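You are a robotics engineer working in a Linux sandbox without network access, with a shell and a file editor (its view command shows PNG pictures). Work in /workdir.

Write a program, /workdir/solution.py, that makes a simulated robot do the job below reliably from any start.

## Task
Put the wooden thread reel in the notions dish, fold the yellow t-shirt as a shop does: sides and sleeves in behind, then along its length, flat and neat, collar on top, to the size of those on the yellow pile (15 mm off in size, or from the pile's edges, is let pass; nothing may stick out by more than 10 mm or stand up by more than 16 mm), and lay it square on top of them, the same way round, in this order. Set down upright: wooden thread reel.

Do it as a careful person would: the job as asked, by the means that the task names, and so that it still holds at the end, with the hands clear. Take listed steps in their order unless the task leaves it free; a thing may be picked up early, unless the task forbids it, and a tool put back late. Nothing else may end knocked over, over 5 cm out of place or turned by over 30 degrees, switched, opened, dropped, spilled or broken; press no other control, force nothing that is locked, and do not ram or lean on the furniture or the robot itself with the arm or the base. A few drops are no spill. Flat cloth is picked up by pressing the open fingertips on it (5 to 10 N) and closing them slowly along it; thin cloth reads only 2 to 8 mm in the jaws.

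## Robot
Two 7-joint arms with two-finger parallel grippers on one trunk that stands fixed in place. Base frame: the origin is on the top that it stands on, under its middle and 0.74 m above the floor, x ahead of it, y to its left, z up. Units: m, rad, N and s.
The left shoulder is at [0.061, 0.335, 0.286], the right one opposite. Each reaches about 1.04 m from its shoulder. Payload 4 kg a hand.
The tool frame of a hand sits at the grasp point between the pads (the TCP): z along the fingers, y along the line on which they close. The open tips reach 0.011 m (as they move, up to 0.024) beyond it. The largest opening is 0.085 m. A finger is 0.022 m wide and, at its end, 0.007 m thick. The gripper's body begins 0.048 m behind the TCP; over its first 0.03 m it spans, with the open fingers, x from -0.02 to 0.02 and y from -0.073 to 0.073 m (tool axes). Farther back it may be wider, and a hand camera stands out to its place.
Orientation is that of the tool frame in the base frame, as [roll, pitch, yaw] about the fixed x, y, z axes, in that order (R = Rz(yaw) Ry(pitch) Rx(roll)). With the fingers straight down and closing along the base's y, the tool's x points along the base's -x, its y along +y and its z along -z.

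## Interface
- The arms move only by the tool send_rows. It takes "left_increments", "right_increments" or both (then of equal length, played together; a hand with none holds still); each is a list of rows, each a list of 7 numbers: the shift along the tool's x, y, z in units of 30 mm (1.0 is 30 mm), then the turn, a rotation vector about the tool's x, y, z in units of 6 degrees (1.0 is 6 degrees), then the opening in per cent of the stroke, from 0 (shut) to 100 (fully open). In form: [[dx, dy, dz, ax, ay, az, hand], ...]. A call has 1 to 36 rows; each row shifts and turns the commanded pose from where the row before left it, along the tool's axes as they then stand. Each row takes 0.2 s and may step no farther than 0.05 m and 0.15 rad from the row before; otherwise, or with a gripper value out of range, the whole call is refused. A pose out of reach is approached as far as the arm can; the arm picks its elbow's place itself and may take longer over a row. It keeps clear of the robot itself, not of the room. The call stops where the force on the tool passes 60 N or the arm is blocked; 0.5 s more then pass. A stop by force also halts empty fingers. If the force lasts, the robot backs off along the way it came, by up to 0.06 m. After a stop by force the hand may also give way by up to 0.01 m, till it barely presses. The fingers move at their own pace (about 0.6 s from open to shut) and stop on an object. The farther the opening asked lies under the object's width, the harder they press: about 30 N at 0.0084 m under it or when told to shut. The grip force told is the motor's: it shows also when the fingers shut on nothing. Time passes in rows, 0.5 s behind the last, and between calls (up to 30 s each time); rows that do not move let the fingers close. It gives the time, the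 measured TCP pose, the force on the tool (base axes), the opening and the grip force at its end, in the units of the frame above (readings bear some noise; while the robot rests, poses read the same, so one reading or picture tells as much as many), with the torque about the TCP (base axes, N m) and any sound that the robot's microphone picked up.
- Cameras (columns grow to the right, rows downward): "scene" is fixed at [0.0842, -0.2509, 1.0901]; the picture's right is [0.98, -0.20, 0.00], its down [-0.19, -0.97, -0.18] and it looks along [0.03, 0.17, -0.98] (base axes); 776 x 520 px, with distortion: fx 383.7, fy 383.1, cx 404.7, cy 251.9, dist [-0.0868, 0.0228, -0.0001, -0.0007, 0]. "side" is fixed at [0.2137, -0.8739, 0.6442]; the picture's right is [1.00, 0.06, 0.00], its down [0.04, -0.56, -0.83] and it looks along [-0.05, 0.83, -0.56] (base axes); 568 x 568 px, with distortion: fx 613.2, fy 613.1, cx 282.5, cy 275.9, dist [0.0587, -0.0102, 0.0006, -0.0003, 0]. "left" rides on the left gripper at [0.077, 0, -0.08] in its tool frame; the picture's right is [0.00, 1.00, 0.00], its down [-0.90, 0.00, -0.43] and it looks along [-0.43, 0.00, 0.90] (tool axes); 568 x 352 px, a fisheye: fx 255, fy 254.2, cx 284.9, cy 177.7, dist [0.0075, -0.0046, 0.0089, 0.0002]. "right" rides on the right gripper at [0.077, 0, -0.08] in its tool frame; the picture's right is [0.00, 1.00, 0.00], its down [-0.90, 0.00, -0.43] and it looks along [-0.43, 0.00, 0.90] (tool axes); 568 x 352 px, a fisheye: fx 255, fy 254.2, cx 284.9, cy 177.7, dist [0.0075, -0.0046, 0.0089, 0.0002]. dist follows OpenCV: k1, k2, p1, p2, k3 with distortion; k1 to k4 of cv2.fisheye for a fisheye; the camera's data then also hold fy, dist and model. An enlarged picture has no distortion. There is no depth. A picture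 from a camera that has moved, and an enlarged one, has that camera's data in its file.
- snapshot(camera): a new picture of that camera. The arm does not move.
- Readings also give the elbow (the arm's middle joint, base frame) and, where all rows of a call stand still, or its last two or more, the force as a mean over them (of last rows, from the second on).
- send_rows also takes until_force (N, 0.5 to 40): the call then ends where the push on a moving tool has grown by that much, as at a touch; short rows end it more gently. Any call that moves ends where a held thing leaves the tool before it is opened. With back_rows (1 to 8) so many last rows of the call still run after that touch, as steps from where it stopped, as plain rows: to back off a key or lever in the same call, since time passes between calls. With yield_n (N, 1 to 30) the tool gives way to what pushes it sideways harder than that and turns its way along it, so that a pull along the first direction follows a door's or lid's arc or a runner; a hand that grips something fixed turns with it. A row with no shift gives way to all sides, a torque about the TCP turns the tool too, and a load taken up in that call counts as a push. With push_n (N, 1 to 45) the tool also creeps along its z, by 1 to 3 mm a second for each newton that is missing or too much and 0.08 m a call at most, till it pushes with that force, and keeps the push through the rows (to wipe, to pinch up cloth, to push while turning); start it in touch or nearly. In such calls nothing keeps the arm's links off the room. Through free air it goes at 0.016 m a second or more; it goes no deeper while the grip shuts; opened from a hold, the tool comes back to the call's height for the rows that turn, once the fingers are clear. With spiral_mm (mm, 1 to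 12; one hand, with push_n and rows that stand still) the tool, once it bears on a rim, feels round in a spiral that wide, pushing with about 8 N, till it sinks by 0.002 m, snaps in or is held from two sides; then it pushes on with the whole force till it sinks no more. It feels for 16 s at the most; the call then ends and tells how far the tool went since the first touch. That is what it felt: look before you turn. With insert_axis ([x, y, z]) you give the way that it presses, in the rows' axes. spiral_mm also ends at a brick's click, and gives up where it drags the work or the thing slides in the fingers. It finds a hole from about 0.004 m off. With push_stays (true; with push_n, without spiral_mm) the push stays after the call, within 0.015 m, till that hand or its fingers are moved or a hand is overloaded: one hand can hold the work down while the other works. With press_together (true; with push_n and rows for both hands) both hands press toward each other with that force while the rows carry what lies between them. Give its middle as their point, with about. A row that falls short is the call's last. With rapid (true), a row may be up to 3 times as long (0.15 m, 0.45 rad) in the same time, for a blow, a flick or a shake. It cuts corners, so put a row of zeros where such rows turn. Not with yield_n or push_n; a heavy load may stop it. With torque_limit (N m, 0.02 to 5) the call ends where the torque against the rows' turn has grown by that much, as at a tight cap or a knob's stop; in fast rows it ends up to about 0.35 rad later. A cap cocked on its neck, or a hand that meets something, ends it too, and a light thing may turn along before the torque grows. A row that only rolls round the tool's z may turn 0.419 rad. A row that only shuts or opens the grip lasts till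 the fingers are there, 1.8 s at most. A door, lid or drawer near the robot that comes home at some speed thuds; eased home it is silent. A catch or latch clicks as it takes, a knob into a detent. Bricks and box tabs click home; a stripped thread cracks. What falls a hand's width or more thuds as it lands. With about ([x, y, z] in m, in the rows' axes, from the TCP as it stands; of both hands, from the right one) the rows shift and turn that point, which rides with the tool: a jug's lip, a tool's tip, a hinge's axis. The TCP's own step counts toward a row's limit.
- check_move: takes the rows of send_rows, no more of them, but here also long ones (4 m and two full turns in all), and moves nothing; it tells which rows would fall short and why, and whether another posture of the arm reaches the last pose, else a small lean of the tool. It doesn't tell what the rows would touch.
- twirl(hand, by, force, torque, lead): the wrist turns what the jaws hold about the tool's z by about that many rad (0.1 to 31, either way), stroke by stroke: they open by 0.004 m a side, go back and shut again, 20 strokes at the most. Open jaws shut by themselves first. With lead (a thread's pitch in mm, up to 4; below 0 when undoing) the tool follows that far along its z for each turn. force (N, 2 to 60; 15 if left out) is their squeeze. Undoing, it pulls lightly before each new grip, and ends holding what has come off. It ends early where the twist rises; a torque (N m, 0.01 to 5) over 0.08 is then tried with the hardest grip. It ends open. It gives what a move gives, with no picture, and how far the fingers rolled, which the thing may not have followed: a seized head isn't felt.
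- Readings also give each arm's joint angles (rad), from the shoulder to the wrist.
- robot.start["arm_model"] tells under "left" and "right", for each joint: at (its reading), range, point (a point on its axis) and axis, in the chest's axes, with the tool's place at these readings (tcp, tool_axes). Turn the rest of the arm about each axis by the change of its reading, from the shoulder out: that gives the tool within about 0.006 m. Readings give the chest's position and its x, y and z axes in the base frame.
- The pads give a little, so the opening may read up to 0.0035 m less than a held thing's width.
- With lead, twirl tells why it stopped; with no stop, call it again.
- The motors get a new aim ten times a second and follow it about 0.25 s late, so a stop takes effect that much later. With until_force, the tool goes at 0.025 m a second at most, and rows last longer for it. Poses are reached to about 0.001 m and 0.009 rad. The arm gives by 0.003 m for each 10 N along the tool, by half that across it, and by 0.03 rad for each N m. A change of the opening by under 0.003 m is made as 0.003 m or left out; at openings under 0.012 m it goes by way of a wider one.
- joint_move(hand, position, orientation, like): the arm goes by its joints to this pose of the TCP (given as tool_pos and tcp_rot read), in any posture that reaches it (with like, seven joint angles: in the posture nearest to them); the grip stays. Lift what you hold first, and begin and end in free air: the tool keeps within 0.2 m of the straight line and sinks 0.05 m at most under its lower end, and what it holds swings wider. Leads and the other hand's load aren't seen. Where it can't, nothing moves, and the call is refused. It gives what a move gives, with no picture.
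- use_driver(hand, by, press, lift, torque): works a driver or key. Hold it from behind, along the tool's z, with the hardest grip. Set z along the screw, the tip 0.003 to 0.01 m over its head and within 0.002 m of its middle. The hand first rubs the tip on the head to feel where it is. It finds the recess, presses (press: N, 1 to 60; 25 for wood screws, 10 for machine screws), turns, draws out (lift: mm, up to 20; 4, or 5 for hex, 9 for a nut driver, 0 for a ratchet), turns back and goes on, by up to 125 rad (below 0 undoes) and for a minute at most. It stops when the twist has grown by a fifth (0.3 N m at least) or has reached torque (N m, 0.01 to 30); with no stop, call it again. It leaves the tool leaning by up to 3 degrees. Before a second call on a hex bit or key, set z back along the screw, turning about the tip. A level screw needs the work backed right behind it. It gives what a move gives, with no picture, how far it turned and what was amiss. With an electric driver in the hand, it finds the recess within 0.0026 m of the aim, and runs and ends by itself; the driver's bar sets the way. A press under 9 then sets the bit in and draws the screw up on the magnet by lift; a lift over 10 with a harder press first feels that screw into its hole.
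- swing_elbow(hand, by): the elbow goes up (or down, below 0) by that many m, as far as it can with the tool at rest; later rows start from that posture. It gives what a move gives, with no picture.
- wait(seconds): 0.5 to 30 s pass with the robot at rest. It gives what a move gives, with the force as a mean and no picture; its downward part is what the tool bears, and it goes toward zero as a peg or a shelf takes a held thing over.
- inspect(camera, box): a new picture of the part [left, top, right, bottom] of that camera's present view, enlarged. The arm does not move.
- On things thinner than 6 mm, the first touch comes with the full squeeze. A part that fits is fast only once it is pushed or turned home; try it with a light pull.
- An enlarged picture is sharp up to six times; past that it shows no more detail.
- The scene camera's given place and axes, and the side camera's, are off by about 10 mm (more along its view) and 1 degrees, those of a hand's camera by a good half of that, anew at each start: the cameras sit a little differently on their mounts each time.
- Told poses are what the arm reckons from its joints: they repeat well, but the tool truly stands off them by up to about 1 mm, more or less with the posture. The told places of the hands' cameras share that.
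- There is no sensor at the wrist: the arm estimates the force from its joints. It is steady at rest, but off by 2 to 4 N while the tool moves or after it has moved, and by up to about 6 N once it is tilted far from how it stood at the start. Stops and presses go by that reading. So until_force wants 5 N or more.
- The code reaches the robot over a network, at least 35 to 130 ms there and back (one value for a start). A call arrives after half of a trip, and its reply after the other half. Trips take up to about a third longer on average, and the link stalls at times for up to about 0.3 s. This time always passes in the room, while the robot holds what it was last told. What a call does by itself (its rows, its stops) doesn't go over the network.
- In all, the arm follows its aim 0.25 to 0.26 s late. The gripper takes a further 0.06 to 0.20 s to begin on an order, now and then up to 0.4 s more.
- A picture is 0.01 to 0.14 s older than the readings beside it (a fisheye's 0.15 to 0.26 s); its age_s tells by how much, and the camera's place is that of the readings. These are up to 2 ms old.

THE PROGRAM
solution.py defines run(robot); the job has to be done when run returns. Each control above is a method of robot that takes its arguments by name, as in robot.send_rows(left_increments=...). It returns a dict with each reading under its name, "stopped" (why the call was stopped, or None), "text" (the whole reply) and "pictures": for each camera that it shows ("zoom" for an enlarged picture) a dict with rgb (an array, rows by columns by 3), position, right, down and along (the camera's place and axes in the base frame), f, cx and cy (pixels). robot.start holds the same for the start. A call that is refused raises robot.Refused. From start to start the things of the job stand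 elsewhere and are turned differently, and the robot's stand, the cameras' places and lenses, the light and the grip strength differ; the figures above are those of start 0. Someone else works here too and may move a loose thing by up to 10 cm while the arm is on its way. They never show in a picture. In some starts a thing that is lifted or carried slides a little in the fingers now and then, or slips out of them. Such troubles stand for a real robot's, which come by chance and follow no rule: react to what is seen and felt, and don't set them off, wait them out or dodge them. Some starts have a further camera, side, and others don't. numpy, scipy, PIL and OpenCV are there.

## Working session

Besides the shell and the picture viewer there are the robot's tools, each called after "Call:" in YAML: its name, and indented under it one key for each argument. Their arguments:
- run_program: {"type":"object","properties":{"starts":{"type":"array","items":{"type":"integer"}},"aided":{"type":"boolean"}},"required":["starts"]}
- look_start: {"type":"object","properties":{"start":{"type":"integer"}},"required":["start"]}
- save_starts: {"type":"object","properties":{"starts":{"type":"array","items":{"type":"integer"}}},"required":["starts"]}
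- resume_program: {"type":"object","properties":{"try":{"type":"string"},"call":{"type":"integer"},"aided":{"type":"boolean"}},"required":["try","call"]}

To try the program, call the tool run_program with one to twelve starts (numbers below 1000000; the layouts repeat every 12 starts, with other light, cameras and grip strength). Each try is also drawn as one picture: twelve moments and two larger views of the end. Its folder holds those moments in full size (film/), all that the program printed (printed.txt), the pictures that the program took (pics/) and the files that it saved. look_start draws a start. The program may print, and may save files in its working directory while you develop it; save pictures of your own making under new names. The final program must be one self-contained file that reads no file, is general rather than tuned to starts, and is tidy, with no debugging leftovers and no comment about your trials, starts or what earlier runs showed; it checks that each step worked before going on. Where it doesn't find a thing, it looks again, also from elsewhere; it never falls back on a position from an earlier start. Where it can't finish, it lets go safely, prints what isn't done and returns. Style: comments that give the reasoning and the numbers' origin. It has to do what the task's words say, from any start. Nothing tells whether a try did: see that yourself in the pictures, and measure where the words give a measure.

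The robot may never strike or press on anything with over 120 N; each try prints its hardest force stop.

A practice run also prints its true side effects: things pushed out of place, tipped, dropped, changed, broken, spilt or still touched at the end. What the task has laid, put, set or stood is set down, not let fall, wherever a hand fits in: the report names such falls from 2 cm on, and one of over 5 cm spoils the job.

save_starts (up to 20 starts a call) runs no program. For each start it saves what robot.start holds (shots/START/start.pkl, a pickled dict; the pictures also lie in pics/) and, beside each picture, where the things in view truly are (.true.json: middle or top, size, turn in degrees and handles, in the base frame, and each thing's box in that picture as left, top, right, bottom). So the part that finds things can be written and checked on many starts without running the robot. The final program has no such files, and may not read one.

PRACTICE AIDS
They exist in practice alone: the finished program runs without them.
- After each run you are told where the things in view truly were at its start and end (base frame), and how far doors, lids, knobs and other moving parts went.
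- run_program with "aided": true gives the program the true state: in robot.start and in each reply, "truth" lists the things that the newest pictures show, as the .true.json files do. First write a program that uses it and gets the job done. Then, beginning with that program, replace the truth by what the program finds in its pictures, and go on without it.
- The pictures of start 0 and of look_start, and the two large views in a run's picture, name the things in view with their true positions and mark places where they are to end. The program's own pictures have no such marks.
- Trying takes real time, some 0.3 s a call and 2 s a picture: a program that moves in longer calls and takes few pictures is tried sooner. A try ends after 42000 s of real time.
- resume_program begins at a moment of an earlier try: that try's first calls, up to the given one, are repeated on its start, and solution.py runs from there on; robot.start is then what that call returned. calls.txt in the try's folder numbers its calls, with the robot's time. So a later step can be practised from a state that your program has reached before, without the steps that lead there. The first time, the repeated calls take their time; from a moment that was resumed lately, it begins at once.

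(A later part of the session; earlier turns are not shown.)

```bash
cd /workdir; cat src/a_head.py src/b_motion.py src/c_vision.py
```

```text
import numpy as np
import cv2
from scipy.optimize import least_squares
from scipy.spatial.transform import Rotation

UP = np.array([0.0, 0.0, 1.0])


class GiveUp(Exception):
    """The job cannot be finished; the text says what is missing."""


def unit(v):
    v = np.asarray(v, float)
    return v / max(np.linalg.norm(v), 1e-12)


def ray(angle):
    return np.array([np.cos(angle), np.sin(angle)])


def bearing(v):
    return float(np.arctan2(v[1], v[0]))


def wrap(angle, period=2 * np.pi):
    return (angle + period / 2) % period - period / 2


def at(xy, z):
    return np.array([xy[0], xy[1], z], float)


# --------------------------------------------------------------------------------------------
# Moving the arms
# --------------------------------------------------------------------------------------------

ROW_TIME, ROW_SHIFT, ROW_TURN, CALL_ROWS = 0.2, 0.045, 0.14, 36   # just inside send_rows' limits
STROKE = 0.085
TIPS = 0.0235       # the shut fingertips stand this far beyond the TCP; aims are for that point


def tip_reach(gap):
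    """How far the fingertips stand beyond the TCP: they swing on 57 mm links, which gives the
    stated 11 mm when open and 24 mm when shut."""
    swing = gap / 2 / 0.0572 - 0.09
    return 0.011 + 0.0572 * (np.sqrt(1 - swing ** 2) - 0.758)


class Aim:
    """Where a hand is to go; what is left out stays as it is.

    heading: the side of the tool on which its camera sits (the jaws close across that way).
    lean: how the fingertips lean out of the vertical, a level vector as long as the angle."""

    def __init__(self, pos=None, heading=None, gap=None, lean=None):
        self.pos, self.heading, self.gap, self.lean = pos, heading, gap, lean

    def after(self, old):
        return Aim(*[o if n is None else np.array(n, float) for n, o in (
            (self.pos, old.pos), (self.heading, old.heading), (self.gap, old.gap), (self.lean, old.lean))])

    def toward(self, new, f):
        return Aim(*[o + (n - o) * f for n, o in (
            (new.pos, self.pos), (new.heading, self.heading), (new.gap, self.gap), (new.lean, self.lean))])


class Hand:
    """One arm, kept with its elbow up in the upright plane through shoulder and wrist."""

    def __init__(self, name, start):
        self.name, self.side = name, 1 if name == "left" else -1
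        self.shoulder = np.array([0.06, 0.335 * self.side, 0.286])
        self.upper, self.fore, self.wrist = 0.421, 0.314, 0.309 + TIPS
        self.aim = None                 # the last Aim in full
        self.pos = self.rot = None      # the pose that the next row starts from

    def fold(self, pos, along):
        """Joints 2, 4 and 6 and the wrist's bearing, for tool axes `along` (n x 3)."""
        w = pos - self.wrist * along - self.shoulder
        out, span = np.hypot(w[:, 0], w[:, 1]), np.linalg.norm(w, axis=1)
        a, b = self.upper, self.fore
        d = np.clip(span, a - b + 1e-3, a + b - 1e-3)
        q4 = np.pi - np.arccos((a * a + b * b - d * d) / (2 * a * b))
        q2 = np.arctan2(out, w[:, 2]) - np.arccos((a * a + d * d - b * b) / (2 * a * d))
        az = np.arctan2(w[:, 1], w[:, 0])
        s = np.sin(q2 + q4)
        forearm = np.stack([s * np.cos(az), s * np.sin(az), np.cos(q2 + q4)], 1)
        q6 = np.arccos(np.clip((forearm * along).sum(1), -1, 1))
        return q2, q4, q6, az, span

    def strain(self, pos, leans):
        """How far (m) each lean leaves the arm outside its range: the elbow (2.53 rad at most) needs
        the wrist 0.26 m off, the arm ends at 0.735 m, and the wrist bends by 2.04 rad at most."""
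        angle = np.linalg.norm(leans, axis=1)
        along = np.column_stack([leans * np.sinc(angle / np.pi)[:, None], -np.cos(angle)])
        _, _, q6, _, span = self.fold(pos, along)
        return np.maximum.reduce([0.26 - span, span - 0.715, (q6 - 1.92) * 0.3, 0 * span])

    def rotation(self, aim):
        """The tool's axes for an aim, leaning toward or from the shoulder no more than it has to."""
        extra = np.radians(np.arange(-50.0, 80.0, 0.25))
        leans = aim.lean + extra[:, None] * unit((aim.pos - self.shoulder)[:2])
        lx, ly = leans[np.argmin(self.strain(aim.pos, leans) * 1e3 + np.abs(extra))]
        c, s = ray(aim.heading)
        return Rotation.from_rotvec([ly, -lx, 0]).as_matrix() @ np.array([[c, s, 0], [s, -c, 0], [0, 0, -1]])

    def level_grip(self, pos, heading):
        """An aim whose jaws close level, so that both fingertips bear: it may lean only along its
        heading, which therefore swerves where the reach asks for it."""
        angles = np.radians(np.arange(-40.0, 40.5, 1.0))
        best = None
        for swerve in np.radians(np.arange(-90, 90, 5)):
            leans = angles[:, None] * ray(heading + swerve)
            cost = self.strain(pos, leans) * 1e3 + np.abs(angles) + 2 * abs(swerve)
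            if best is None or cost.min() < best[0]:
                best = cost.min(), Aim(pos, heading + swerve, None, leans[cost.argmin()])
        return best[1]

    def posture(self, aim):
        rot = self.rotation(aim)
        q2, q4, q6, az, _ = (float(v[0]) for v in self.fold(aim.pos, rot[None, :, 2]))
        return [-self.side * az, q2, 0.0, q4, 0.0, q6, -self.side * float(wrap(aim.heading - az))]

    def heading_for(self, pos, closing):
        """Of the two headings that close the jaws along this bearing, the one farther from the
        last joint's stop (which lies where the camera faces the arm's own base)."""
        az = bearing(pos[:2] - self.shoulder[:2])
        return az + wrap(closing + np.pi / 2 - az, np.pi)


class Arms:
    def __init__(self, robot):
        self.robot, self.reply = robot, robot.start
        self.left, self.right = Hand("left", robot.start), Hand("right", robot.start)
        for hand in (self.left, self.right):
            hand.pos, hand.rot = self.measured(hand)
            hand.aim = Aim(hand.pos, bearing(hand.rot[:, 0]), self.gap(hand), np.zeros(2))

    def measured(self, hand):
        """Where the fingertips are, and the tool's axes."""
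        rot = Rotation.from_euler("xyz", self.reply[hand.name + "_tcp_rot"]).as_matrix()
        return np.array(self.reply[hand.name + "_tool_pos"], float) + TIPS * rot[:, 2], rot

    def gap(self, hand):
        return float(np.clip(self.reply[hand.name + "_finger_gap"], 0, STROKE))

    def force(self, hand):
        return np.array(self.reply[hand.name + "_force"], float)

    def jump(self, hand, aim):
        """Go to an aim by the joints, into the standard posture."""
        aim = aim.after(hand.aim)
        rot = hand.rotation(aim)
        self.reply = self.robot.joint_move(
            hand=hand.name, position=[float(v) for v in aim.pos - TIPS * rot[:, 2]], like=hand.posture(aim),
            orientation=[float(v) for v in Rotation.from_matrix(rot).as_euler("xyz")])
        hand.pos, hand.rot = self.measured(hand)
        hand.aim = aim
        LOG.reply(self, 'jump', [hand])  #DEV

    def settle(self, hand):
        """The elbow wanders in the course of many rows; bring it back before it gets in the way."""
        if np.abs(np.subtract(self.reply[hand.name + "_joint angles"], hand.posture(hand.aim))).max() > 0.35:
            self.jump(hand, Aim())

    def go(self, *legs, **options):
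        """Play legs one after another. A leg is a dict of hands and their aims, with "speed"
        (m/s) or "time" (s) if it is to be slower than the rows allow. True if all hands arrived."""
        hands = [h for h in (self.left, self.right) if any(h in leg for leg in legs)]
        aims = {h: h.aim for h in hands}
        poses = {h: (h.pos, h.rot) for h in hands}
        rows = {h: [] for h in hands}
        for leg in legs:
            ends = {h: leg.get(h, Aim()).after(aims[h]) for h in hands}
            longest = max(np.linalg.norm(ends[h].pos - aims[h].pos) for h in hands)
            step = min(ROW_SHIFT, leg.get("speed", 1.0) * ROW_TIME)
            count = max(1, int(np.ceil(longest / step - 1e-6)), round(leg.get("time", 0) / ROW_TIME))
            for i in range(1, count + 1):
                mids = {h: aims[h].toward(ends[h], i / count) for h in hands}
                turns = {h: Rotation.from_matrix(poses[h][1].T @ h.rotation(mids[h])).as_rotvec() for h in hands}
                shifts = {h: mids[h].pos - poses[h][0] for h in hands}
                parts = int(np.ceil(max(max(np.linalg.norm(turns[h]) / ROW_TURN,
                                            np.linalg.norm(shifts[h]) / (ROW_SHIFT + 0.001), 1) for h in hands)))
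                for h in hands:
                    pos, rot = poses[h]
                    for _ in range(parts):
                        turned = rot @ Rotation.from_rotvec(turns[h] / parts).as_matrix()
                        shift = shifts[h] / parts - TIPS * (turned[:, 2] - rot[:, 2])
                        rows[h].append([float(v) for v in (*(rot.T @ shift / 0.03),
                                                           *(turns[h] / parts / np.radians(6)),
                                                           np.clip(mids[h].gap / STROKE * 100, 0, 100))])
                        rot = turned
                    poses[h] = mids[h].pos, rot
            aims = ends
        total = len(rows[hands[0]])
        for first in range(0, total, CALL_ROWS):
            self.reply = self.robot.send_rows(
                **{h.name + "_increments": rows[h][first:first + CALL_ROWS] for h in hands}, **options)
            if self.reply["stopped"]:
                break
        arrived = not self.reply["stopped"]
        for h in hands:
            h.aim, (h.pos, h.rot) = aims[h], poses[h]
            pos, rot = self.measured(h)
            # Pressed on something, the tool stands off its order by 0.3 mm for each newton.
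            push = self.force(h) @ rot[:, 2]
            order = pos - rot[:, 2] * push * 0.0003 if push < -4 else pos
            off = np.linalg.norm(order - h.pos)
            arrived &= off < 0.012
            if off > 0.002 or Rotation.from_matrix(rot.T @ h.rot).magnitude() > 0.02 or options:
                h.pos, h.rot = order, rot
                h.aim = Aim(order).after(h.aim)
        LOG.reply(self, f'go {total} rows {options} arrived={arrived}', hands)  #DEV
        return arrived


# --------------------------------------------------------------------------------------------
# Seeing
# --------------------------------------------------------------------------------------------

class Picture:
    """A camera's picture with its geometry."""

    def __init__(self, data):
        self.rgb = np.ascontiguousarray(data["rgb"])
        self.place = np.array(data["position"], float)
        self.axes = np.array([data["right"], data["down"], data["along"]], float)
        self.focal = np.array([data["f"], data.get("fy", data["f"])], float)
        self.centre = np.array([data["cx"], data["cy"]], float)
        self.dist, self.fisheye = data.get("dist"), data.get("model") == "fisheye"

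    def project(self, points):
        c = (np.asarray(points, float) - self.place) @ self.axes.T
        xy = c[..., :2] / np.maximum(c[..., 2:], 1e-4)
        if self.dist is not None:
            k, r2 = self.dist, (xy ** 2).sum(-1, keepdims=True)
            if self.fisheye:
                r = np.sqrt(r2) + 1e-12
                t = np.arctan(r)
                t2 = t * t
                xy = xy * t * (1 + t2 * (k[0] + t2 * (k[1] + t2 * (k[2] + t2 * k[3])))) / r
            else:
                r2 = np.minimum(r2, 3.0)
                tangential = np.array([k[3], k[2]])
                xy = xy * (1 + r2 * (k[0] + r2 * (k[1] + r2 * k[4])) + 2 * (xy @ tangential)[..., None]) + r2 * tangential
        return xy * self.focal + self.centre

    def rays(self, pixels):
        xy = (np.asarray(pixels, float).reshape(-1, 1, 2) - self.centre) / self.focal
        if self.dist is not None:
            undo = cv2.fisheye.undistortPoints if self.fisheye else cv2.undistortPoints
            xy = undo(xy, np.eye(3), np.array(self.dist, float))
        d = np.column_stack([xy.reshape(-1, 2), np.ones(len(xy))]) @ self.axes
        return d / np.linalg.norm(d, axis=1, keepdims=True)

    def on_level(self, pixels, z):
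        d = self.rays(pixels)
        return (self.place + d * ((z - self.place[2]) / d[:, 2:]))[:, :2]


class Plan:
    """A picture laid out on a level plane: rows run along x, columns along y."""

    def __init__(self, picture, low, high, z, res):
        self.low, self.res, self.z, self.picture = np.array(low, float), res, z, picture
        self.x, self.y = np.meshgrid(np.arange(low[0], high[0], res), np.arange(low[1], high[1], res), indexing="ij")
        self.map = picture.project(np.stack([self.x, self.y, np.full_like(self.x, z)], -1)).astype(np.float32)
        self.rgb = self.warp(picture.rgb)

    def warp(self, image):
        return cv2.remap(image, self.map[..., 0], self.map[..., 1], cv2.INTER_LINEAR)

    def points(self, mask):
        return np.column_stack([self.x[mask], self.y[mask]])

    def pixel(self, xy):
        """Column and row of base points."""
        return ((np.asarray(xy)[..., :2] - self.low) / self.res)[..., ::-1]


def yellowness(rgb):
    """log(green / blue): it hardly changes with shade. Wood gives 0.3 to 0.45, the cloth twice that."""
    smooth = cv2.GaussianBlur(rgb.astype(np.float32), (0, 0), 0.7)
    return np.log((smooth[..., 1] + 6) / (smooth[..., 2] + 6))


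def cloth_level(plan):
    """The yellowness half way between the table's and the cloth's in this picture."""
    values = yellowness(plan.rgb)[(plan.x > 0.06) & (plan.x < 0.40) & (plan.rgb[..., 0] > 70)]
    values = values[values > 0.15]
    level = 0.58
    for _ in range(4):
        wood, cloth = values[values < level], values[values >= level]
        if min(len(wood), len(cloth)) < 200:
            break
        level = (np.median(wood) + np.median(cloth)) / 2
    return level


def filled(mask):
    outlines, _ = cv2.findContours(mask.astype(np.uint8), cv2.RETR_EXTERNAL, cv2.CHAIN_APPROX_NONE)
    return cv2.drawContours(np.zeros(mask.shape, np.uint8), outlines, -1, 1, -1) > 0


def largest(mask):
    count, labels, stats, _ = cv2.connectedComponentsWithStats(mask.astype(np.uint8))
    return labels == 1 + np.argmax(stats[1:, 4]) if count > 1 else np.zeros(mask.shape, bool)


def disc(radius):
    return cv2.getStructuringElement(cv2.MORPH_ELLIPSE, (2 * radius + 1, 2 * radius + 1))
```

```bash
cd /workdir; cat src/d_shirt.py src/e_scene.py src/z_log.py; cat dev/build.sh dev/x_t.py
```

```text
# --------------------------------------------------------------------------------------------
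# The shirt's shape
# --------------------------------------------------------------------------------------------

# Half the outline of the shirt when it lies open (m): across from its middle, and up from the
# top of the collar. Neck, collar's end, shoulder, the sleeve's two corners, armpit, hem.
HALF_SHIRT = np.array([(0.0, -0.018), (0.03, -0.014), (0.052, 0.0), (0.127, -0.042), (0.228, -0.105),
                       (0.187, -0.175), (0.140, -0.160), (0.137, -0.390)])
SHIRT = np.vstack([HALF_SHIRT, HALF_SHIRT[:0:-1] * [-1, 1]])
SHIRT_MIDDLE = np.array([0.0, -0.19])


def left_of(v):
    return np.array([-v[1], v[0]])


def outside_by(polygon, points):
    """The distance of points from a polygon's outline, below zero inside."""
    a, edge = polygon, np.roll(polygon, -1, 0) - polygon
    d = points[:, None] - a
    f = np.clip((d * edge).sum(-1) / (edge ** 2).sum(-1), 0, 1)
    distance = np.linalg.norm(d - f[..., None] * edge, axis=-1).min(1)
    spans = (d[..., 1] >= 0) != (d[..., 1] >= edge[:, 1])
    crossed = spans & ((d[..., 0] * edge[:, 1] - d[..., 1] * edge[:, 0]) * edge[:, 1] < 0)
    return np.where(crossed.sum(1) % 2 == 1, -distance, distance)


class Lie:
    """How the shirt lies, if it is open but for one straight fold: the place of the collar's top,
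    the bearing from hem to collar, and the fold's line (its inward normal and offset)."""

    def __init__(self, values):
        self.values = np.array(values, float)
        self.origin, self.up = self.values[:2], ray(self.values[2])
        self.across = -left_of(self.up)
        self.normal, self.offset = ray(self.values[3]), self.values[4]
        self.match = 0.0

    def spread(self, own):
        """Where points of the shirt would lie without the fold."""
        return self.origin + np.asarray(own, float) @ np.array([self.across, self.up])

    def own(self, points):
        return (points - self.origin) @ np.array([self.across, self.up]).T

    def depth(self, points):
        return points @ self.normal - self.offset

    def mirrored(self, points):
        return points - 2 * self.depth(points)[..., None] * self.normal

    def place(self, own):
        points = self.spread(own)
        return np.where(self.depth(points)[..., None] < 0, self.mirrored(points), points)

    def layers(self, points):
        """How far points lie outside the open part and outside the part folded over."""
        return outside_by(SHIRT, self.own(points)), outside_by(SHIRT, self.own(self.mirrored(points)))

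    def outside(self, points):
        return np.maximum(np.minimum(*self.layers(points)), -self.depth(points))


def rough_lies(points, normal, offset):
    """The best pose on a 6 mm raster for a given fold line, by trying every turn and shift."""
    res, wide, deep = 0.006, 160, 84
    along = -left_of(normal)
    start = points.mean(0) @ along - wide / 2 * res
    cells = np.floor(np.column_stack([points @ along - start, points @ normal - offset]) / res).astype(int)
    seen = np.zeros((deep, wide), np.float32)
    seen[np.clip(cells[:, 1], 0, deep - 1), np.clip(cells[:, 0], 0, wide - 1)] = 1
    spectrum, area, best = np.fft.rfft(seen), seen.sum(), []
    for turn in np.radians(np.arange(0, 360, 6)):
        up = ray(turn)
        corners = (SHIRT - SHIRT_MIDDLE) @ np.array([-left_of(up), up]) / res + [wide / 2 - 0.5, deep + 41.5]
        shape = cv2.fillPoly(np.zeros((2 * deep + 42, wide), np.uint8), [np.round(corners * 16).astype(np.int32)], 1, shift=4)
        shape = cv2.erode(shape, np.ones((2, 2), np.uint8)) > 0      # fillPoly draws half a cell too wide
        depths = np.arange(0, 42, 2)
        folded = np.array([shape[deep + 42 - k:2 * deep + 42 - k] | shape[42 - k:deep + 42 - k][::-1] for k in depths], np.float32)
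        common = np.fft.irfft((np.conj(np.fft.rfft(folded)) * spectrum).sum(1), wide)
        match = common / (area + folded.sum((1, 2))[:, None] - common)
        k, shift = np.unravel_index(match.argmax(), match.shape)
        middle = along * (start + (shift + wide / 2) % wide * res) + normal * (offset + depths[k] * res)
        up = along * up[0] + normal * up[1]
        best.append((match.max(), [*(middle - up * SHIRT_MIDDLE[1]), bearing(up), bearing(normal), offset]))
    peaks = [b for i, b in enumerate(best) if b[0] >= max(best[i - 1][0], best[(i + 1) % len(best)][0])]
    return sorted(peaks, key=lambda b: -b[0])[:3]


def fit_lie(view):
    """The once folded shirt that covers the cloth in a view best. A fold shows as a long straight
    side of the outline's hull."""
    hull = cv2.approxPolyDP(cv2.convexHull(view.cloth.astype(np.float32)), 0.008, True)[:, 0].astype(float)
    sides = np.roll(hull, -1, 0) - hull
    guesses = []
    for i in np.argsort(-np.linalg.norm(sides, axis=1))[:2]:
        normal = left_of(unit(sides[i]))
        normal *= np.sign((view.cloth.mean(0) - hull[i]) @ normal)
        guesses += rough_lies(view.cloth, normal, hull[i] @ normal)
    lies = []
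    for _, guess in sorted(guesses, key=lambda g: -g[0])[:4]:
        lie = Lie(least_squares(lambda v: Lie(v).outside(view.outline), guess, loss="soft_l1", f_scale=0.003,
                                x_scale=[1, 1, 5, 5, 1], max_nfev=30).x)
        lie.match = view.overlap(lie.outside)
        lies.append(lie)
    return max(lies, key=lambda lie: lie.match)


# --------------------------------------------------------------------------------------------
# The things on the table
# --------------------------------------------------------------------------------------------

class Eyes:
    def __init__(self, robot, arms):
        self.robot, self.arms = robot, arms

    def take(self, hand):
        reply = self.robot.snapshot(camera=hand.name)
        LOG.seen(reply)  #DEV
        return Picture(reply["pictures"][hand.name])


class Pile:
    """The top shirt of the pile: its middle, the way from its fold to its collar, and its size."""
    WIDTH, LENGTH, TOP = 0.18, 0.199, 0.041

    def __init__(self, middle, to_collar):
        self.middle, self.up = np.array(middle, float), unit(to_collar)
        self.across = -left_of(self.up)

    def rim(self, margin=0.0):
        signs = np.array([(1, 1), (-1, 1), (-1, -1), (1, -1)])
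        corners = self.middle + signs * [self.WIDTH / 2 + margin, self.LENGTH / 2 + margin] @ np.array([self.across, self.up])
        return np.linspace(corners, np.roll(corners, -1, 0), 20, endpoint=False).reshape(-1, 2)

    def box(self, margin):
        return np.array([at(p, z) for p in self.rim(margin) for z in (0, self.TOP)])

import time as _t
class _Log:
    def __init__(s): s.t0=_t.time(); s.n=0; s.f=None
    def w(s,*a):
        with open('log.txt','a') as f: print(*a,file=f)
    def reply(s,A,what,hands):
        r=A.reply; s.w(f"[{r['clock']:.1f} r{_t.time()-s.t0:.0f}] {what} {r['stopped'] or ''}")
        for l in r['text'].split('\n'):
            if l.strip() and not l.startswith(('clock','left_','right_','chest','left joints allow','right joints allow')): s.w('    >>',l[:300])
        for h in hands:
            n=h.name; s.w(f"    {n[0].upper()} {np.round(r[n+'_tool_pos'],3).tolist()} F{r[n+'_force']} gap {r[n+'_finger_gap']*1000:.1f} gf {r[n+'_grasp_force']} q{np.round(r[n+'_joint angles'],2).tolist()}")
    def truth(s,r,name='yellow t-shirt'):
        for t in (r.get('truth') or []):
            if t.get('name')==name: return t
    def img(s,name,im):
        s.n+=1; cv2.imwrite(f'd{s.n:02d}_{name}.jpg',np.ascontiguousarray(im[:,:,::-1]) if im.ndim==3 else im,[1,92])
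LOG=_Log()
_W=(255,255,255)
_DENSE=np.vstack([np.linspace(a,b,20) for a,b in zip(SHIRT,np.roll(SHIRT,-1,0))])
def _seen(r):
    t=LOG.truth(r)
    if t: LOG.t=t; LOG.w('    T',t['own_corners'],'neck',t['neck'],'open',t['lies_open'],'top',t['top_z'],t['corners'])
def _draw(view,pts=(),lie=None):
    plan=view.plan; im=plan.rgb.copy()
    c,_=cv2.findContours(view.mask.astype(np.uint8),cv2.RETR_LIST,cv2.CHAIN_APPROX_NONE); cv2.drawContours(im,c,-1,(0,90,255),1)
    if lie is not None: cv2.polylines(im,[np.round(plan.pixel(lie.place(_DENSE))).astype(np.int32)],True,(255,0,255),1)
    marks=[(p,_W) for p in pts]
    if LOG.t: marks+=list(zip(LOG.t['own_corners']+[LOG.t['neck']],[(255,0,0),(255,0,255),(0,160,0),(0,255,255),(0,0,0)]))
    for p,col in marks: cv2.circle(im,tuple(int(round(v)) for v in plan.pixel(p)),3,col,1)
    return im[::-1,::-1]
def _view(view): LOG.img('v',_draw(view))
def _mark(view,aims,lie=None): LOG.n-=1; LOG.img('v',_draw(view,[a.pos for a in aims.values()],lie))
def _step(t): LOG.steps.append(t[:60]); LOG.w('STEP',t)
def _side(T):
    if LOG.zoom: LOG.w('    T ZOOM'); LOG.seen(T.arms.robot.inspect(camera='side',box=[60,160,460,560]))
LOG.t=None; LOG.steps=[]; LOG.zoom=False
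LOG.seen,LOG.view,LOG.mark,LOG.step,LOG.side=_seen,_view,_mark,_step,_side
#!/bin/bash
# build.sh experiment.py : library parts + log + experiment -> solution.py
cd /workdir; cat src/[a-y]_*.py src/z_log.py "$@" > solution.py; python3 -m py_compile solution.py && echo built
def tailor(robot,jump=False):
    A=Arms(robot)
    if jump:
        A.jump(A.left,Aim((0.42,0.15,0.28),0.0)); A.jump(A.right,Aim((0.30,-0.31,0.34),0.0))
    p=LOG.truth(robot.start,'folded yellow t-shirt') or LOG.truth(robot.snapshot(camera='scene'),'folded yellow t-shirt')
    return Tailor(A,Eyes(robot,A),Pile(p['centre'][:2],ray(np.radians(p['yaw']+90))))
```

```bash
cd /workdir; cat src/g_fold.py
```

```text
# --------------------------------------------------------------------------------------------
# Handling the shirt
# --------------------------------------------------------------------------------------------

FRONT = 0.415           # the table's front edge; the right half of the table is free up to there
NEAR_LINE = 0.125       # cloth is drawn up to here: the right arm's foot reaches to x = 0.106
# The side creases run this far from the shirt's middle, at the shoulder and at the hem. They
# close in a little toward the hem, since narrow flaps spring open while the folded shirt hangs.
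CREASE_TOP, CREASE_HEM = 0.092, 0.077
HEM_SHORT = 0.02        # the hem is laid this far short of the collar's top
SPLAY = 0.2             # two hands side by side lean apart by this much each (rad)
JAW, BITE = 0.038, 0.022    # a pinch that takes in 30 mm of an edge or more leaves it curled
X_AXIS, Y_AXIS = np.eye(2)
UPRIGHT = (0.0, 0.0)


class Mishap(Exception):
    """A step went wrong in a way that a new look and another attempt can mend."""


class View:
    """The loose shirt as a hand's camera sees it on the table."""

    def __init__(self, picture, pile, z=0.005, res=0.002, below=0.26):
        self.plan = plan = Plan(picture, (-0.10, -0.70), (0.52, below), z, res)
        tint = yellowness(picture.rgb)
        level = cloth_level(plan)
        mask = (tint > level).astype(np.uint8)
        cv2.fillConvexPoly(mask, cv2.convexHull(np.round(picture.project(pile.box(0.012))).astype(np.int32)), 0)
        mask = largest(cv2.morphologyEx((plan.warp(mask * 255) > 127).astype(np.uint8), cv2.MORPH_OPEN, disc(1)))
        # The white print on the chest belongs to the shirt, also where it lies at an edge.
        white = (plan.warp(tint) < 0.3 * level) & (plan.rgb.min(2) > 110) & (plan.x < FRONT)
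        white &= cv2.morphologyEx(mask.astype(np.uint8), cv2.MORPH_CLOSE, disc(int(0.045 / res))) > 0
        white = largest(white)
        self.print_area = white.sum() * res ** 2
        if self.print_area > 2e-4:
            mask |= cv2.morphologyEx((mask | white).astype(np.uint8), cv2.MORPH_CLOSE, disc(int(0.008 / res))) > 0
        self.mask = filled(mask)
        self.cloth = plan.points(self.mask)
        rim = self.mask & (cv2.erode(self.mask.astype(np.uint8), disc(1)) == 0)
        self.outline = plan.points(rim & (plan.x < FRONT))[::3]
        self.area = self.mask.sum() * res ** 2

    def overlap(self, outside):
        """How well a shape matches the cloth on the table (common area over joint area)."""
        points = np.column_stack([self.plan.x[::3, ::3].ravel(), self.plan.y[::3, ::3].ravel()])
        on_table = points[:, 0] < FRONT
        shape, seen = (outside(points) < 0) & on_table, self.mask[::3, ::3].ravel() & on_table
        return (shape & seen).sum() / max((shape | seen).sum(), 1)

    def edge(self, point, out, width=0.006):
        """Where the cloth ends on the line through a point."""
        line = self.cloth[np.abs((self.cloth - point) @ left_of(out)) < width]
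        if not len(line):
            raise Mishap("no cloth lies where an edge was expected")
        return point + out * ((line - point) @ out).max()

    def tip(self, way, near=None):
        """The cloth's farthest point along a way (near a place, if given), and how it points."""
        cloth = self.cloth if near is None else self.cloth[np.linalg.norm(self.cloth - near, axis=1) < 0.04]
        cloth = cloth[cloth[:, 0] < FRONT]
        if not len(cloth):
            raise Mishap("no cloth lies where a corner was expected")
        end = cloth[(cloth @ way).argmax()]
        return end, unit(end - self.cloth[np.linalg.norm(self.cloth - end, axis=1) < 0.045].mean(0))


class Outline:
    """The frame of a folded shirt: its middle line, found half way between its sides."""

    def __init__(self, view, up, turn=True):
        self.view, self.up, self.middle = view, up, view.cloth.mean(0)
        for _ in range(3):
            self.across = -left_of(self.up)
            self.bottom, self.top = np.percentile((view.cloth - self.middle) @ self.up, (0.1, 99.9))
            if turn:
                heights = np.linspace(self.bottom + 0.04, self.top - 0.025, 12)
                middles = np.array([self.side(1, h) + self.side(-1, h) for h in heights]) / 2
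                self.middle, self.up = middles.mean(0), unit(np.polyfit(heights, middles, 1)[0])
        self.across = -left_of(self.up)
        self.bottom, self.top = np.percentile((view.cloth - self.middle) @ self.up, (0.1, 99.9))

    def own(self, points):
        return (points - self.middle) @ np.array([self.across, self.up]).T

    def side(self, sign, height):
        return self.view.edge(self.middle + height * self.up, sign * self.across)

    def width(self, height):
        return float((self.side(1, height) - self.side(-1, height)) @ self.across)


class Tailor:
    """Spreads the shirt, folds it and lays it on the pile."""

    def __init__(self, arms, eyes, pile):
        self.arms, self.eyes, self.pile = arms, eyes, pile
        self.left, self.right = arms.left, arms.right

    # ---- small steps

    def go(self, *legs):
        if not self.arms.go(*legs):
            raise Mishap(self.arms.reply["stopped"] or "a hand did not get to its place")

    def holds(self, hand):
        """Empty jaws read 0, one layer of cloth reads about 1 mm."""
        return hand.aim.gap == 0 and self.arms.gap(hand) > 0.0005

    def carry(self, *legs):
        self.go(*legs)
        if not all(self.holds(h) for h in (self.left, self.right) if h in legs[-1]):
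            raise Mishap("the cloth is no longer in the fingers")

    def grip(self, hand, point, out, heading=None):
        """A level pinch about a point, with the jaws closing along `out`."""
        if heading is None:
            heading = hand.heading_for(at(point, 0), bearing(out))
        return hand.level_grip(at(point, 0), heading)

    def pinch(self, aims, gap=JAW, floor=0.0, plough=None):
        """Press the open fingertips on the cloth and close them slowly. The arm gives 0.3 mm for
        each newton, so an order 1.5 mm under the surface presses with 5 to 10 N. With `plough`
        (a way for each hand) one finger stands still, and the other comes the whole way to it."""
        def low(hand, above, opening, aside=0.0):
            aim = aims[hand]
            along, across = (abs(aim.lean @ ray(aim.heading + turn)) for turn in (0, np.pi / 2))
            corner = 0.011 * np.sin(along) + (opening / 2 + 0.007) * np.sin(across)    # fingers are 22 x 7 mm
            shift = aside * ray(aim.heading) + (plough[hand] * (gap - opening) / 2 if plough else 0)
            return at(aim.pos[:2] + shift,
                      floor + above + (tip_reach(opening) - TIPS) * np.cos(np.linalg.norm(aim.lean)) + corner)

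        self.go({h: Aim(low(h, 0.075, gap), a.heading, gap, a.lean) for h, a in aims.items()},
                {h: Aim(low(h, 0.025, gap)) for h in aims},
                {**{h: Aim(low(h, -0.0015, gap)) for h in aims}, "speed": 0.05})
        # The rows sway by a millimetre, since a row that only shuts the grip lasts up to 1.8 s.
        self.carry(*[{h: Aim(low(h, -0.0015, gap * f, aside), gap=gap * f) for h in aims}
                     for f, aside in ((0.8, 0.0013), (0.6, 0), (0.4, -0.0013), (0.2, 0), (0, 0.0013), (0, 0))])

    def release(self, ways, sweep, opening=0.026):
        """Open a little and slide off along the cloth's way, which strokes the pinched edge flat."""
        self.go({**{h: Aim(h.aim.pos + at(w * 0.004, 0), gap=opening) for h, w in ways.items()}, "time": 0.6},
                {**{h: Aim(h.aim.pos + at(w * sweep, 0)) for h, w in ways.items()}, "speed": 0.08},
                {h: Aim(h.aim.pos + at(w * sweep, 0.06)) for h, w in ways.items()})

    def look(self, z=0.005, res=0.002):
        """Both hands go clear, and the right one looks down on the working place."""
        self.arms.go({h: Aim(at(h.aim.pos, max(0.12, h.aim.pos[2]))) for h in (self.left, self.right)},
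                     {self.left: Aim((0.40, 0.12, 0.26), 0.0, STROKE, UPRIGHT),
                      self.right: Aim((0.30, -0.31, 0.34), 0.0, STROKE, UPRIGHT)})
        self.arms.settle(self.left)
        self.arms.settle(self.right)
        view = View(self.eyes.take(self.right), self.pile, z, res)
        LOG.view(view)  #DEV
        return view

    def clear_of_pile(self, low_x, high_x):
        """The y up to which the table is free between two x."""
        rim = self.pile.rim(0.008)
        return rim[(rim[:, 0] > low_x) & (rim[:, 0] < high_x), 1].min(initial=0.03)

    # ---- spreading

    def pinch_tip(self, hand, view, way):
        end, out = view.tip(way)
        self.pinch({hand: self.grip(hand, end - 0.016 * out, left_of(out))}, 0.045)

    def trail(self):
        """Let the shirt hang from the right hand and draw it out along the table. Its lowest point
        ends farthest from the hand, and that is always a corner of the hem or a sleeve."""
        right = self.right
        self.carry({right: Aim(at(right.aim.pos, 0.10))}, {right: Aim((0.31, -0.14, 0.54), 0.0, None, UPRIGHT)})
        self.carry({right: Aim((0.31, -0.60, 0.06))})

    def turn_end_for_end(self, view, way):
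        """Take the tip that lies farthest along a way and trail the shirt from it."""
        self.pinch_tip(self.right, view, way)
        self.trail()

    def let_go(self, hand):
        self.arms.go({hand: Aim(hand.aim.pos - 0.015 * UP, gap=0.04), "time": 0.4},
                     {hand: Aim(hand.aim.pos + 0.03 * UP, gap=0.06), "time": 0.4})

    def lay_across(self):
        """With one corner in the right hand, the left takes the opposite one. Held by both, the
        shirt hangs in two flat halves, and is laid so, folded along its diagonal."""
        left, right = self.left, self.right
        self.go({left: Aim((0.31, -0.12, 0.28), 0.0, STROKE, UPRIGHT)})
        view = View(self.eyes.take(left), self.pile)
        LOG.view(view)  #DEV
        self.pinch_tip(left, view, Y_AXIS)
        span = np.linalg.norm((left.aim.pos - right.aim.pos)[:2])

        def both(x, z, span, skew=0.0):
            return {left: Aim((x - skew, -0.335 + span / 2, z), -np.pi / 2, None, UPRIGHT),
                    right: Aim((x + skew, -0.335 - span / 2, z), -np.pi / 2, None, UPRIGHT)}

        self.carry(both(0.40, 0.25, span), both(0.47, 0.28, span))
        self.arms.go(both(0.47, 0.28, min(span + 0.10, 0.50)), until_force=5)
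        span = np.linalg.norm(left.aim.pos - right.aim.pos) - 0.02
        LOG.w('span', span)  #DEV
        self.carry(both(0.47, 0.12, span), {**both(0.13, 0.03, span, 0.02), "speed": 0.2})
        self.release({left: -X_AXIS, right: -X_AXIS}, 0.012, 0.035)

    def side_holds(self, lie):
        """The sides whose shoulder and hem corner lie free, each with the bearing from the one to the other."""
        holds = []
        for side in (1, -1):
            own = np.array([(0.118 * side, -0.055), (0.125 * side, -0.378)])
            points = lie.place(own)
            beneath = np.where(lie.depth(lie.spread(own))[:, None] < 0, lie.own(points), lie.own(lie.mirrored(points)))
            free = (outside_by(SHIRT, beneath) > 0.015) | (np.linalg.norm(beneath - own, axis=1) < 0.05)
            if free.all() and points[:, 0].max() < FRONT - 0.02:
                holds.append((side, points[1] - points[0]))
        return holds

    def hang_and_lay(self, span, heading_left, heading_right):
        """Hang the shirt in front of the table by its side, hem in the left hand, and draw it over
        the edge toward the robot. The edge smooths it, and the face that looked outward ends on top."""
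        left, right = self.left, self.right
        along = ray(np.radians(100))     # a slant keeps the right hand off its own arm's foot
        out = -left_of(along)
        y = min(self.clear_of_pile(0.05, FRONT) - 0.04, -0.11)
        ends = {left: np.array([NEAR_LINE, -0.33]) + along * (y + 0.33) / along[1]}
        ends[right] = ends[left] - along * span
        headings = {left: heading_left, right: heading_right}
        self.carry({h: Aim(at(h.aim.pos, 0.04)) for h in ends},
                   {h: Aim((0.47, y - span * (h is right), 0.27), headings[h], None, UPRIGHT) for h in ends},
                   {h: Aim((0.48, y - span * (h is right), 0.09)) for h in ends})
        LOG.side(self)  #DEV
        self.carry({**{h: Aim(at(ends[h] + out * 0.16, 0.04)) for h in ends}, "speed": 0.2},
                   {**{h: Aim(at(ends[h], 0.012), headings[h] + np.radians(10)) for h in ends}, "speed": 0.15})
        self.release({h: -out for h in ends}, 0.016, 0.03)

    def lay_by_side(self, view, lie, side):
        """Hold a shoulder and the hem's corner under it: so the shirt falls open."""
        def direction(own, way):
            return unit(lie.place([np.add(own, np.multiply(way, 0.002))])[0] - lie.place([own])[0])

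        shoulder, corner = (0.118 * side, -0.055), (0.125 * side, -0.378)
        out = direction(shoulder, (0.42 * side, 0.91))
        top = view.edge(lie.place([shoulder])[0], out)
        if np.linalg.norm(top - lie.place([shoulder])[0]) > 0.05:
            raise Mishap("the shoulder does not lie at the cloth's edge")
        hem, hem_out = view.tip(direction(corner, (0.7 * side, -0.7)), lie.place([corner])[0])
        aims = {self.left: self.grip(self.left, hem - 0.018 * hem_out, left_of(hem_out)),
                self.right: self.grip(self.right, top - 0.017 * out, left_of(out))}
        LOG.mark(view, aims, lie)  #DEV
        self.pinch(aims, 0.042)
        self.hang_and_lay(0.315, -np.pi / 2, -np.pi / 2)

    def far_side(self, lie):
        """The side of the shirt that lies open and away from the robot, if the rest is fit for a crease."""
        side = np.sign(lie.across[0])
        line = lie.spread([(CREASE_TOP * side, -0.04), (CREASE_HEM * side, -0.375)])
        clear = lie.depth(line).min() > 0.06 and lie.layers(line)[1].min() > 0.015
        return side if clear and line[:, 0].max() < FRONT - 0.025 and lie.up[1] < -0.8 else 0

    def lay_by_crease(self, view, lie, side):
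        """Pinch up both ends of the far side's crease and lay the shirt by them. That turns the
        shirt over, and the side beyond the crease comes to lie folded on top."""
        shoulder = view.edge(lie.spread((CREASE_TOP * side, -0.06)), lie.up) - 0.02 * lie.up
        hem = view.edge(lie.spread((CREASE_HEM * side, -0.33)), -lie.up) + 0.014 * lie.up
        aims = {self.left: self.grip(self.left, hem, lie.across, bearing(lie.up)),
                self.right: self.grip(self.right, shoulder, lie.across, bearing(lie.up))}
        LOG.mark(view, aims, lie)  #DEV
        self.pinch(aims, 0.04)
        self.hang_and_lay(0.338, -np.pi / 2, -np.pi / 2)

    # ---- folding

    def fold_far_side(self, view, lie, side):
        """Take the far sleeve and the hem's corner, draw the shirt to the front of the table,
        and fold that side over at the pile's width from the first crease."""
        left, right = self.left, self.right
        out, along = lie.normal, left_of(lie.normal)
        corner = view.tip(out + along, lie.spread((0.13 * side, -0.38)))[0]
        points = {left: view.edge(corner - 0.018 * along - 0.03 * out, out, 0.004) - BITE * out,
                  right: view.edge(lie.spread((0.15 * side, -0.145)), out, 0.004) - BITE * out}
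        widths = {h: 2 * np.interp(lie.own(p)[1], (-0.39, -0.03), (CREASE_HEM, CREASE_TOP)) for h, p in points.items()}
        flaps = {h: (p - view.edge(p, -out, 0.02)) @ out - widths[h] - 0.003 for h, p in points.items()}
        aims = {h: self.grip(h, p + out * JAW / 2, out, bearing(-along)) for h, p in points.items()}
        LOG.mark(view, aims, lie); LOG.w('flaps', list(flaps.values()))  #DEV
        self.pinch(aims)
        y = min(self.clear_of_pile(0.2, FRONT) - 0.04, -0.09)
        span = (points[left] - points[right]) @ along + 0.004
        ends = {h: np.array([0.305 + widths[h] / 2 + flaps[h], y - span * (h is right)]) for h in points}
        arc = [{**{h: Aim(at(ends[h] + X_AXIS * (flaps[h] - 0.003) * (np.cos(a) - 1), 0.014 + 0.7 * flaps[h] * np.sin(a)))
                   for h in ends}, "speed": 0.15} for a in np.radians(np.arange(30, 181, 30))]
        self.carry({h: Aim(at(h.aim.pos, 0.015)) for h in ends},
                   {**{h: Aim(at(ends[h], 0.015), -np.pi / 2) for h in ends}, "speed": 0.12}, *arc)
        self.release({h: -X_AXIS for h in ends}, 0.031)

    def fold_length(self, view):
        """Take the hem's corners, draw the strip up to the pile (the left arm does not reach the
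        collar where it lies), and fold the hem over onto the shoulders. The sleeves stay flat."""
        left, right = self.left, self.right
        strip = Outline(view, Y_AXIS)
        out, along = strip.across, strip.up
        points = {h: view.edge(strip.side(sign, strip.top - 0.025) - sign * 0.017 * out, along, 0.004) - BITE * along
                  for h, sign in ((left, -1), (right, 1))}
        # The cameras face away from each other, so the hands fit side by side.
        aims = {h: Aim(at(points[h] + along * JAW / 2, 0), bearing(out) - np.pi * (h is left), None, -0.05 * sign * out)
                for h, sign in ((left, -1), (right, 1))}
        LOG.mark(view, aims); LOG.w('strip', strip.top - strip.bottom, [round(strip.width(strip.bottom + d), 3) for d in (0.05, 0.2, 0.36)])  #DEV
        self.go({left: Aim((0.24, 0.02, 0.2), -np.pi / 2), right: Aim((0.40, -0.2, 0.2))},
                {left: Aim((0.23, -0.06, 0.12), -np.pi, JAW, (0.05, 0))})
        self.pinch(aims)
        # The strip follows the hands like a board, so they keep their places to each other.
        places = {h: strip.own(p) - (0, strip.top - BITE) for h, p in points.items()}

        def both(middle, z, tip=0.0, speed=0.15):
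            return {left: Aim(at(middle + places[left], z), -np.pi, None, (0.1, -tip)),
                    right: Aim(at(middle + places[right], z), 0.0, None, (-0.1, -tip)), "speed": speed}

        fold = np.array([0.305, self.clear_of_pile(0.2, 0.4) - 0.035])
        self.carry({h: Aim(at(h.aim.pos, 0.04)) for h in places},
                   both(fold + 0.04 * Y_AXIS, 0.085), both(fold + 0.18 * Y_AXIS, 0.075),
                   both(fold + 0.14 * Y_AXIS, 0.12), both(fold + 0.01 * Y_AXIS, 0.15))
        # From here the right camera sees where the collar has come to lie.
        view = View(self.eyes.take(right), self.pile, 0.006, 0.001, below=fold[1] - 0.09)
        collar = Outline(view, Y_AXIS, turn=False)
        shoulders = (collar.side(1, collar.bottom + 0.055) + collar.side(-1, collar.bottom + 0.055)) / 2
        LOG.view(view); LOG.w('collar', shoulders, fold)  #DEV
        if np.linalg.norm(shoulders - (fold - 0.145 * Y_AXIS)) > 0.05:
            raise Mishap("the strip did not follow the hands")
        hem = shoulders + (HEM_SHORT + BITE - 0.055) * Y_AXIS
        places = {h: p * (1, -1) for h, p in places.items()}
        self.carry(both(hem + 0.075 * Y_AXIS, 0.09, 0.35), both(hem, 0.024, 0.4))
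        self.release({h: -Y_AXIS for h in places}, 0.03)
        self.go({left: Aim((0.26, -0.05, 0.2), -np.pi / 2)})

    def lay_on_pile(self, view):
        """Take the folded shirt by its fold, where the outer layer wraps all others, let it hang,
        and lay it on the pile from the collar's end outward. That turns it collar up."""
        left, right, pile = self.left, self.right, self.pile
        packet = Outline(view, Y_AXIS)
        out, along = packet.across, packet.up
        points = {h: view.edge(packet.side(sign, packet.top - 0.035) - sign * 0.018 * out, along, 0.004) - 0.024 * along
                  for h, sign in ((left, 1), (right, -1))}
        aims = {h: Aim(at(points[h] + along * JAW / 2, 0), bearing(out), None, -SPLAY * sign * out)
                for h, sign in ((left, 1), (right, -1))}
        LOG.mark(view, aims); LOG.w('packet', packet.top - packet.bottom, [round(packet.width(packet.bottom + d), 3) for d in (0.05, 0.15)])  #DEV
        self.go({right: Aim(at(points[right] - 0.03 * out, 0.16), 0.0, JAW, (SPLAY, 0)),
                 left: Aim(at(points[left] + 0.05 * out, 0.14), 0.0, JAW, (-SPLAY, 0))})
        self.pinch(aims, floor=0.001)
        half = np.linalg.norm(points[left] - points[right]) / 2

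        def both(middle, z, turn, tip=0.0, speed=0.18):
            e = ray(turn)
            return {left: Aim(at(middle + half * e, z), turn, None, tip * left_of(e) - 0.25 * e),
                    right: Aim(at(middle - half * e, z), turn, None, tip * left_of(e) + 0.25 * e), "speed": speed}

        start, first = (left.aim.pos + right.aim.pos)[:2] / 2, bearing(points[left] - points[right])
        last, near = bearing(pile.across), pile.middle + pile.up * pile.LENGTH / 2
        self.carry({h: Aim(at(h.aim.pos, 0.05)) for h in aims}, both(start - 0.03 * along, 0.11, first),
                   both(start - 0.08 * along, 0.19, first), both(start - 0.08 * along, 0.26, first + 0.2))
        LOG.side(self)  #DEV
        self.carry(both(pile.middle, 0.26, last, 0.3), both(near, 0.255, last, 0.5))
        LOG.side(self)  #DEV
        self.carry(both(near - 0.02 * pile.up, 0.22, last, 0.5), both(near - 0.08 * pile.up, 0.185, last, 0.3),
                   both(near - 0.15 * pile.up, 0.125, last, 0.1), both(near - 0.183 * pile.up, 0.064, last, 0, 0.1))
        self.release({h: -pile.up for h in aims}, 0.02, 0.03)

    def make_strip(self):
        """Work on the shirt until both sides are folded in behind. Each round begins with a look,
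        and takes the shortest way on from how the shirt lies."""
        left, right = self.left, self.right
        trailed = 0
        for _ in range(9):
            view = self.look()
            lie = fit_lie(view) if view.area > 0.05 else None
            LOG.w('lie', view.area, view.print_area, lie and (lie.match, lie.values.round(3)))  #DEV
            try:
                known = lie is not None and lie.match > 0.83
                side = self.far_side(lie) if known else 0
                holds = [s for s, line in self.side_holds(lie) if line[1] > 0.12] if known else []
                if side and self.near_side_folded(lie) and view.print_area < 2e-4:
                    LOG.step('far')  #DEV
                    self.fold_far_side(view, lie, side)
                    return
                if side:
                    LOG.step('crease')  #DEV
                    self.lay_by_crease(view, lie, side)
                elif holds:
                    LOG.step('side')  #DEV
                    self.lay_by_side(view, lie, holds[0])
                else:
                    LOG.step('trail')  #DEV
                    way = Y_AXIS
                    if not trailed:
                        middle, outer = view.cloth.mean(0), view.cloth[view.cloth[:, 0] > 0.2]
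                        way = unit(outer[np.linalg.norm(outer - middle, axis=1).argmax()] - middle)
                    self.turn_end_for_end(view, way)
                    trailed += 1
                    if trailed < 2:
                        self.let_go(right)
                    else:
                        LOG.step('across')  #DEV
                        self.lay_across()
            except Mishap as mishap:
                LOG.step(f'MISHAP {mishap}')  #DEV
                self.put_down()
        raise GiveUp("the shirt could not be spread out")

    def near_side_folded(self, lie):
        crease = lie.depth(lie.spread([(0, -0.03), (0, -0.39)]))
        return lie.match > 0.9 and np.abs(crease - (CREASE_TOP + 0.002, CREASE_HEM + 0.004)).max() < 0.014

    def put_down(self):
        """After a mishap, lay down gently what is still held, and open."""
        hands = (self.left, self.right)
        holding = [h for h in hands if self.holds(h)]
        empty = [h for h in hands if h not in holding]
        if empty:
            self.arms.go({h: Aim(h.aim.pos + 0.08 * UP, gap=0.05) for h in empty})
        if holding and max(h.aim.pos[2] for h in holding) > 0.02:
            self.arms.go({h: Aim((min(h.aim.pos[0], 0.25), min(h.aim.pos[1], -0.12), 0.05)) for h in holding})
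        for hand in holding:
            self.arms.go({hand: Aim(hand.aim.pos + 0.003 * UP, gap=0.04), "time": 0.4})
```

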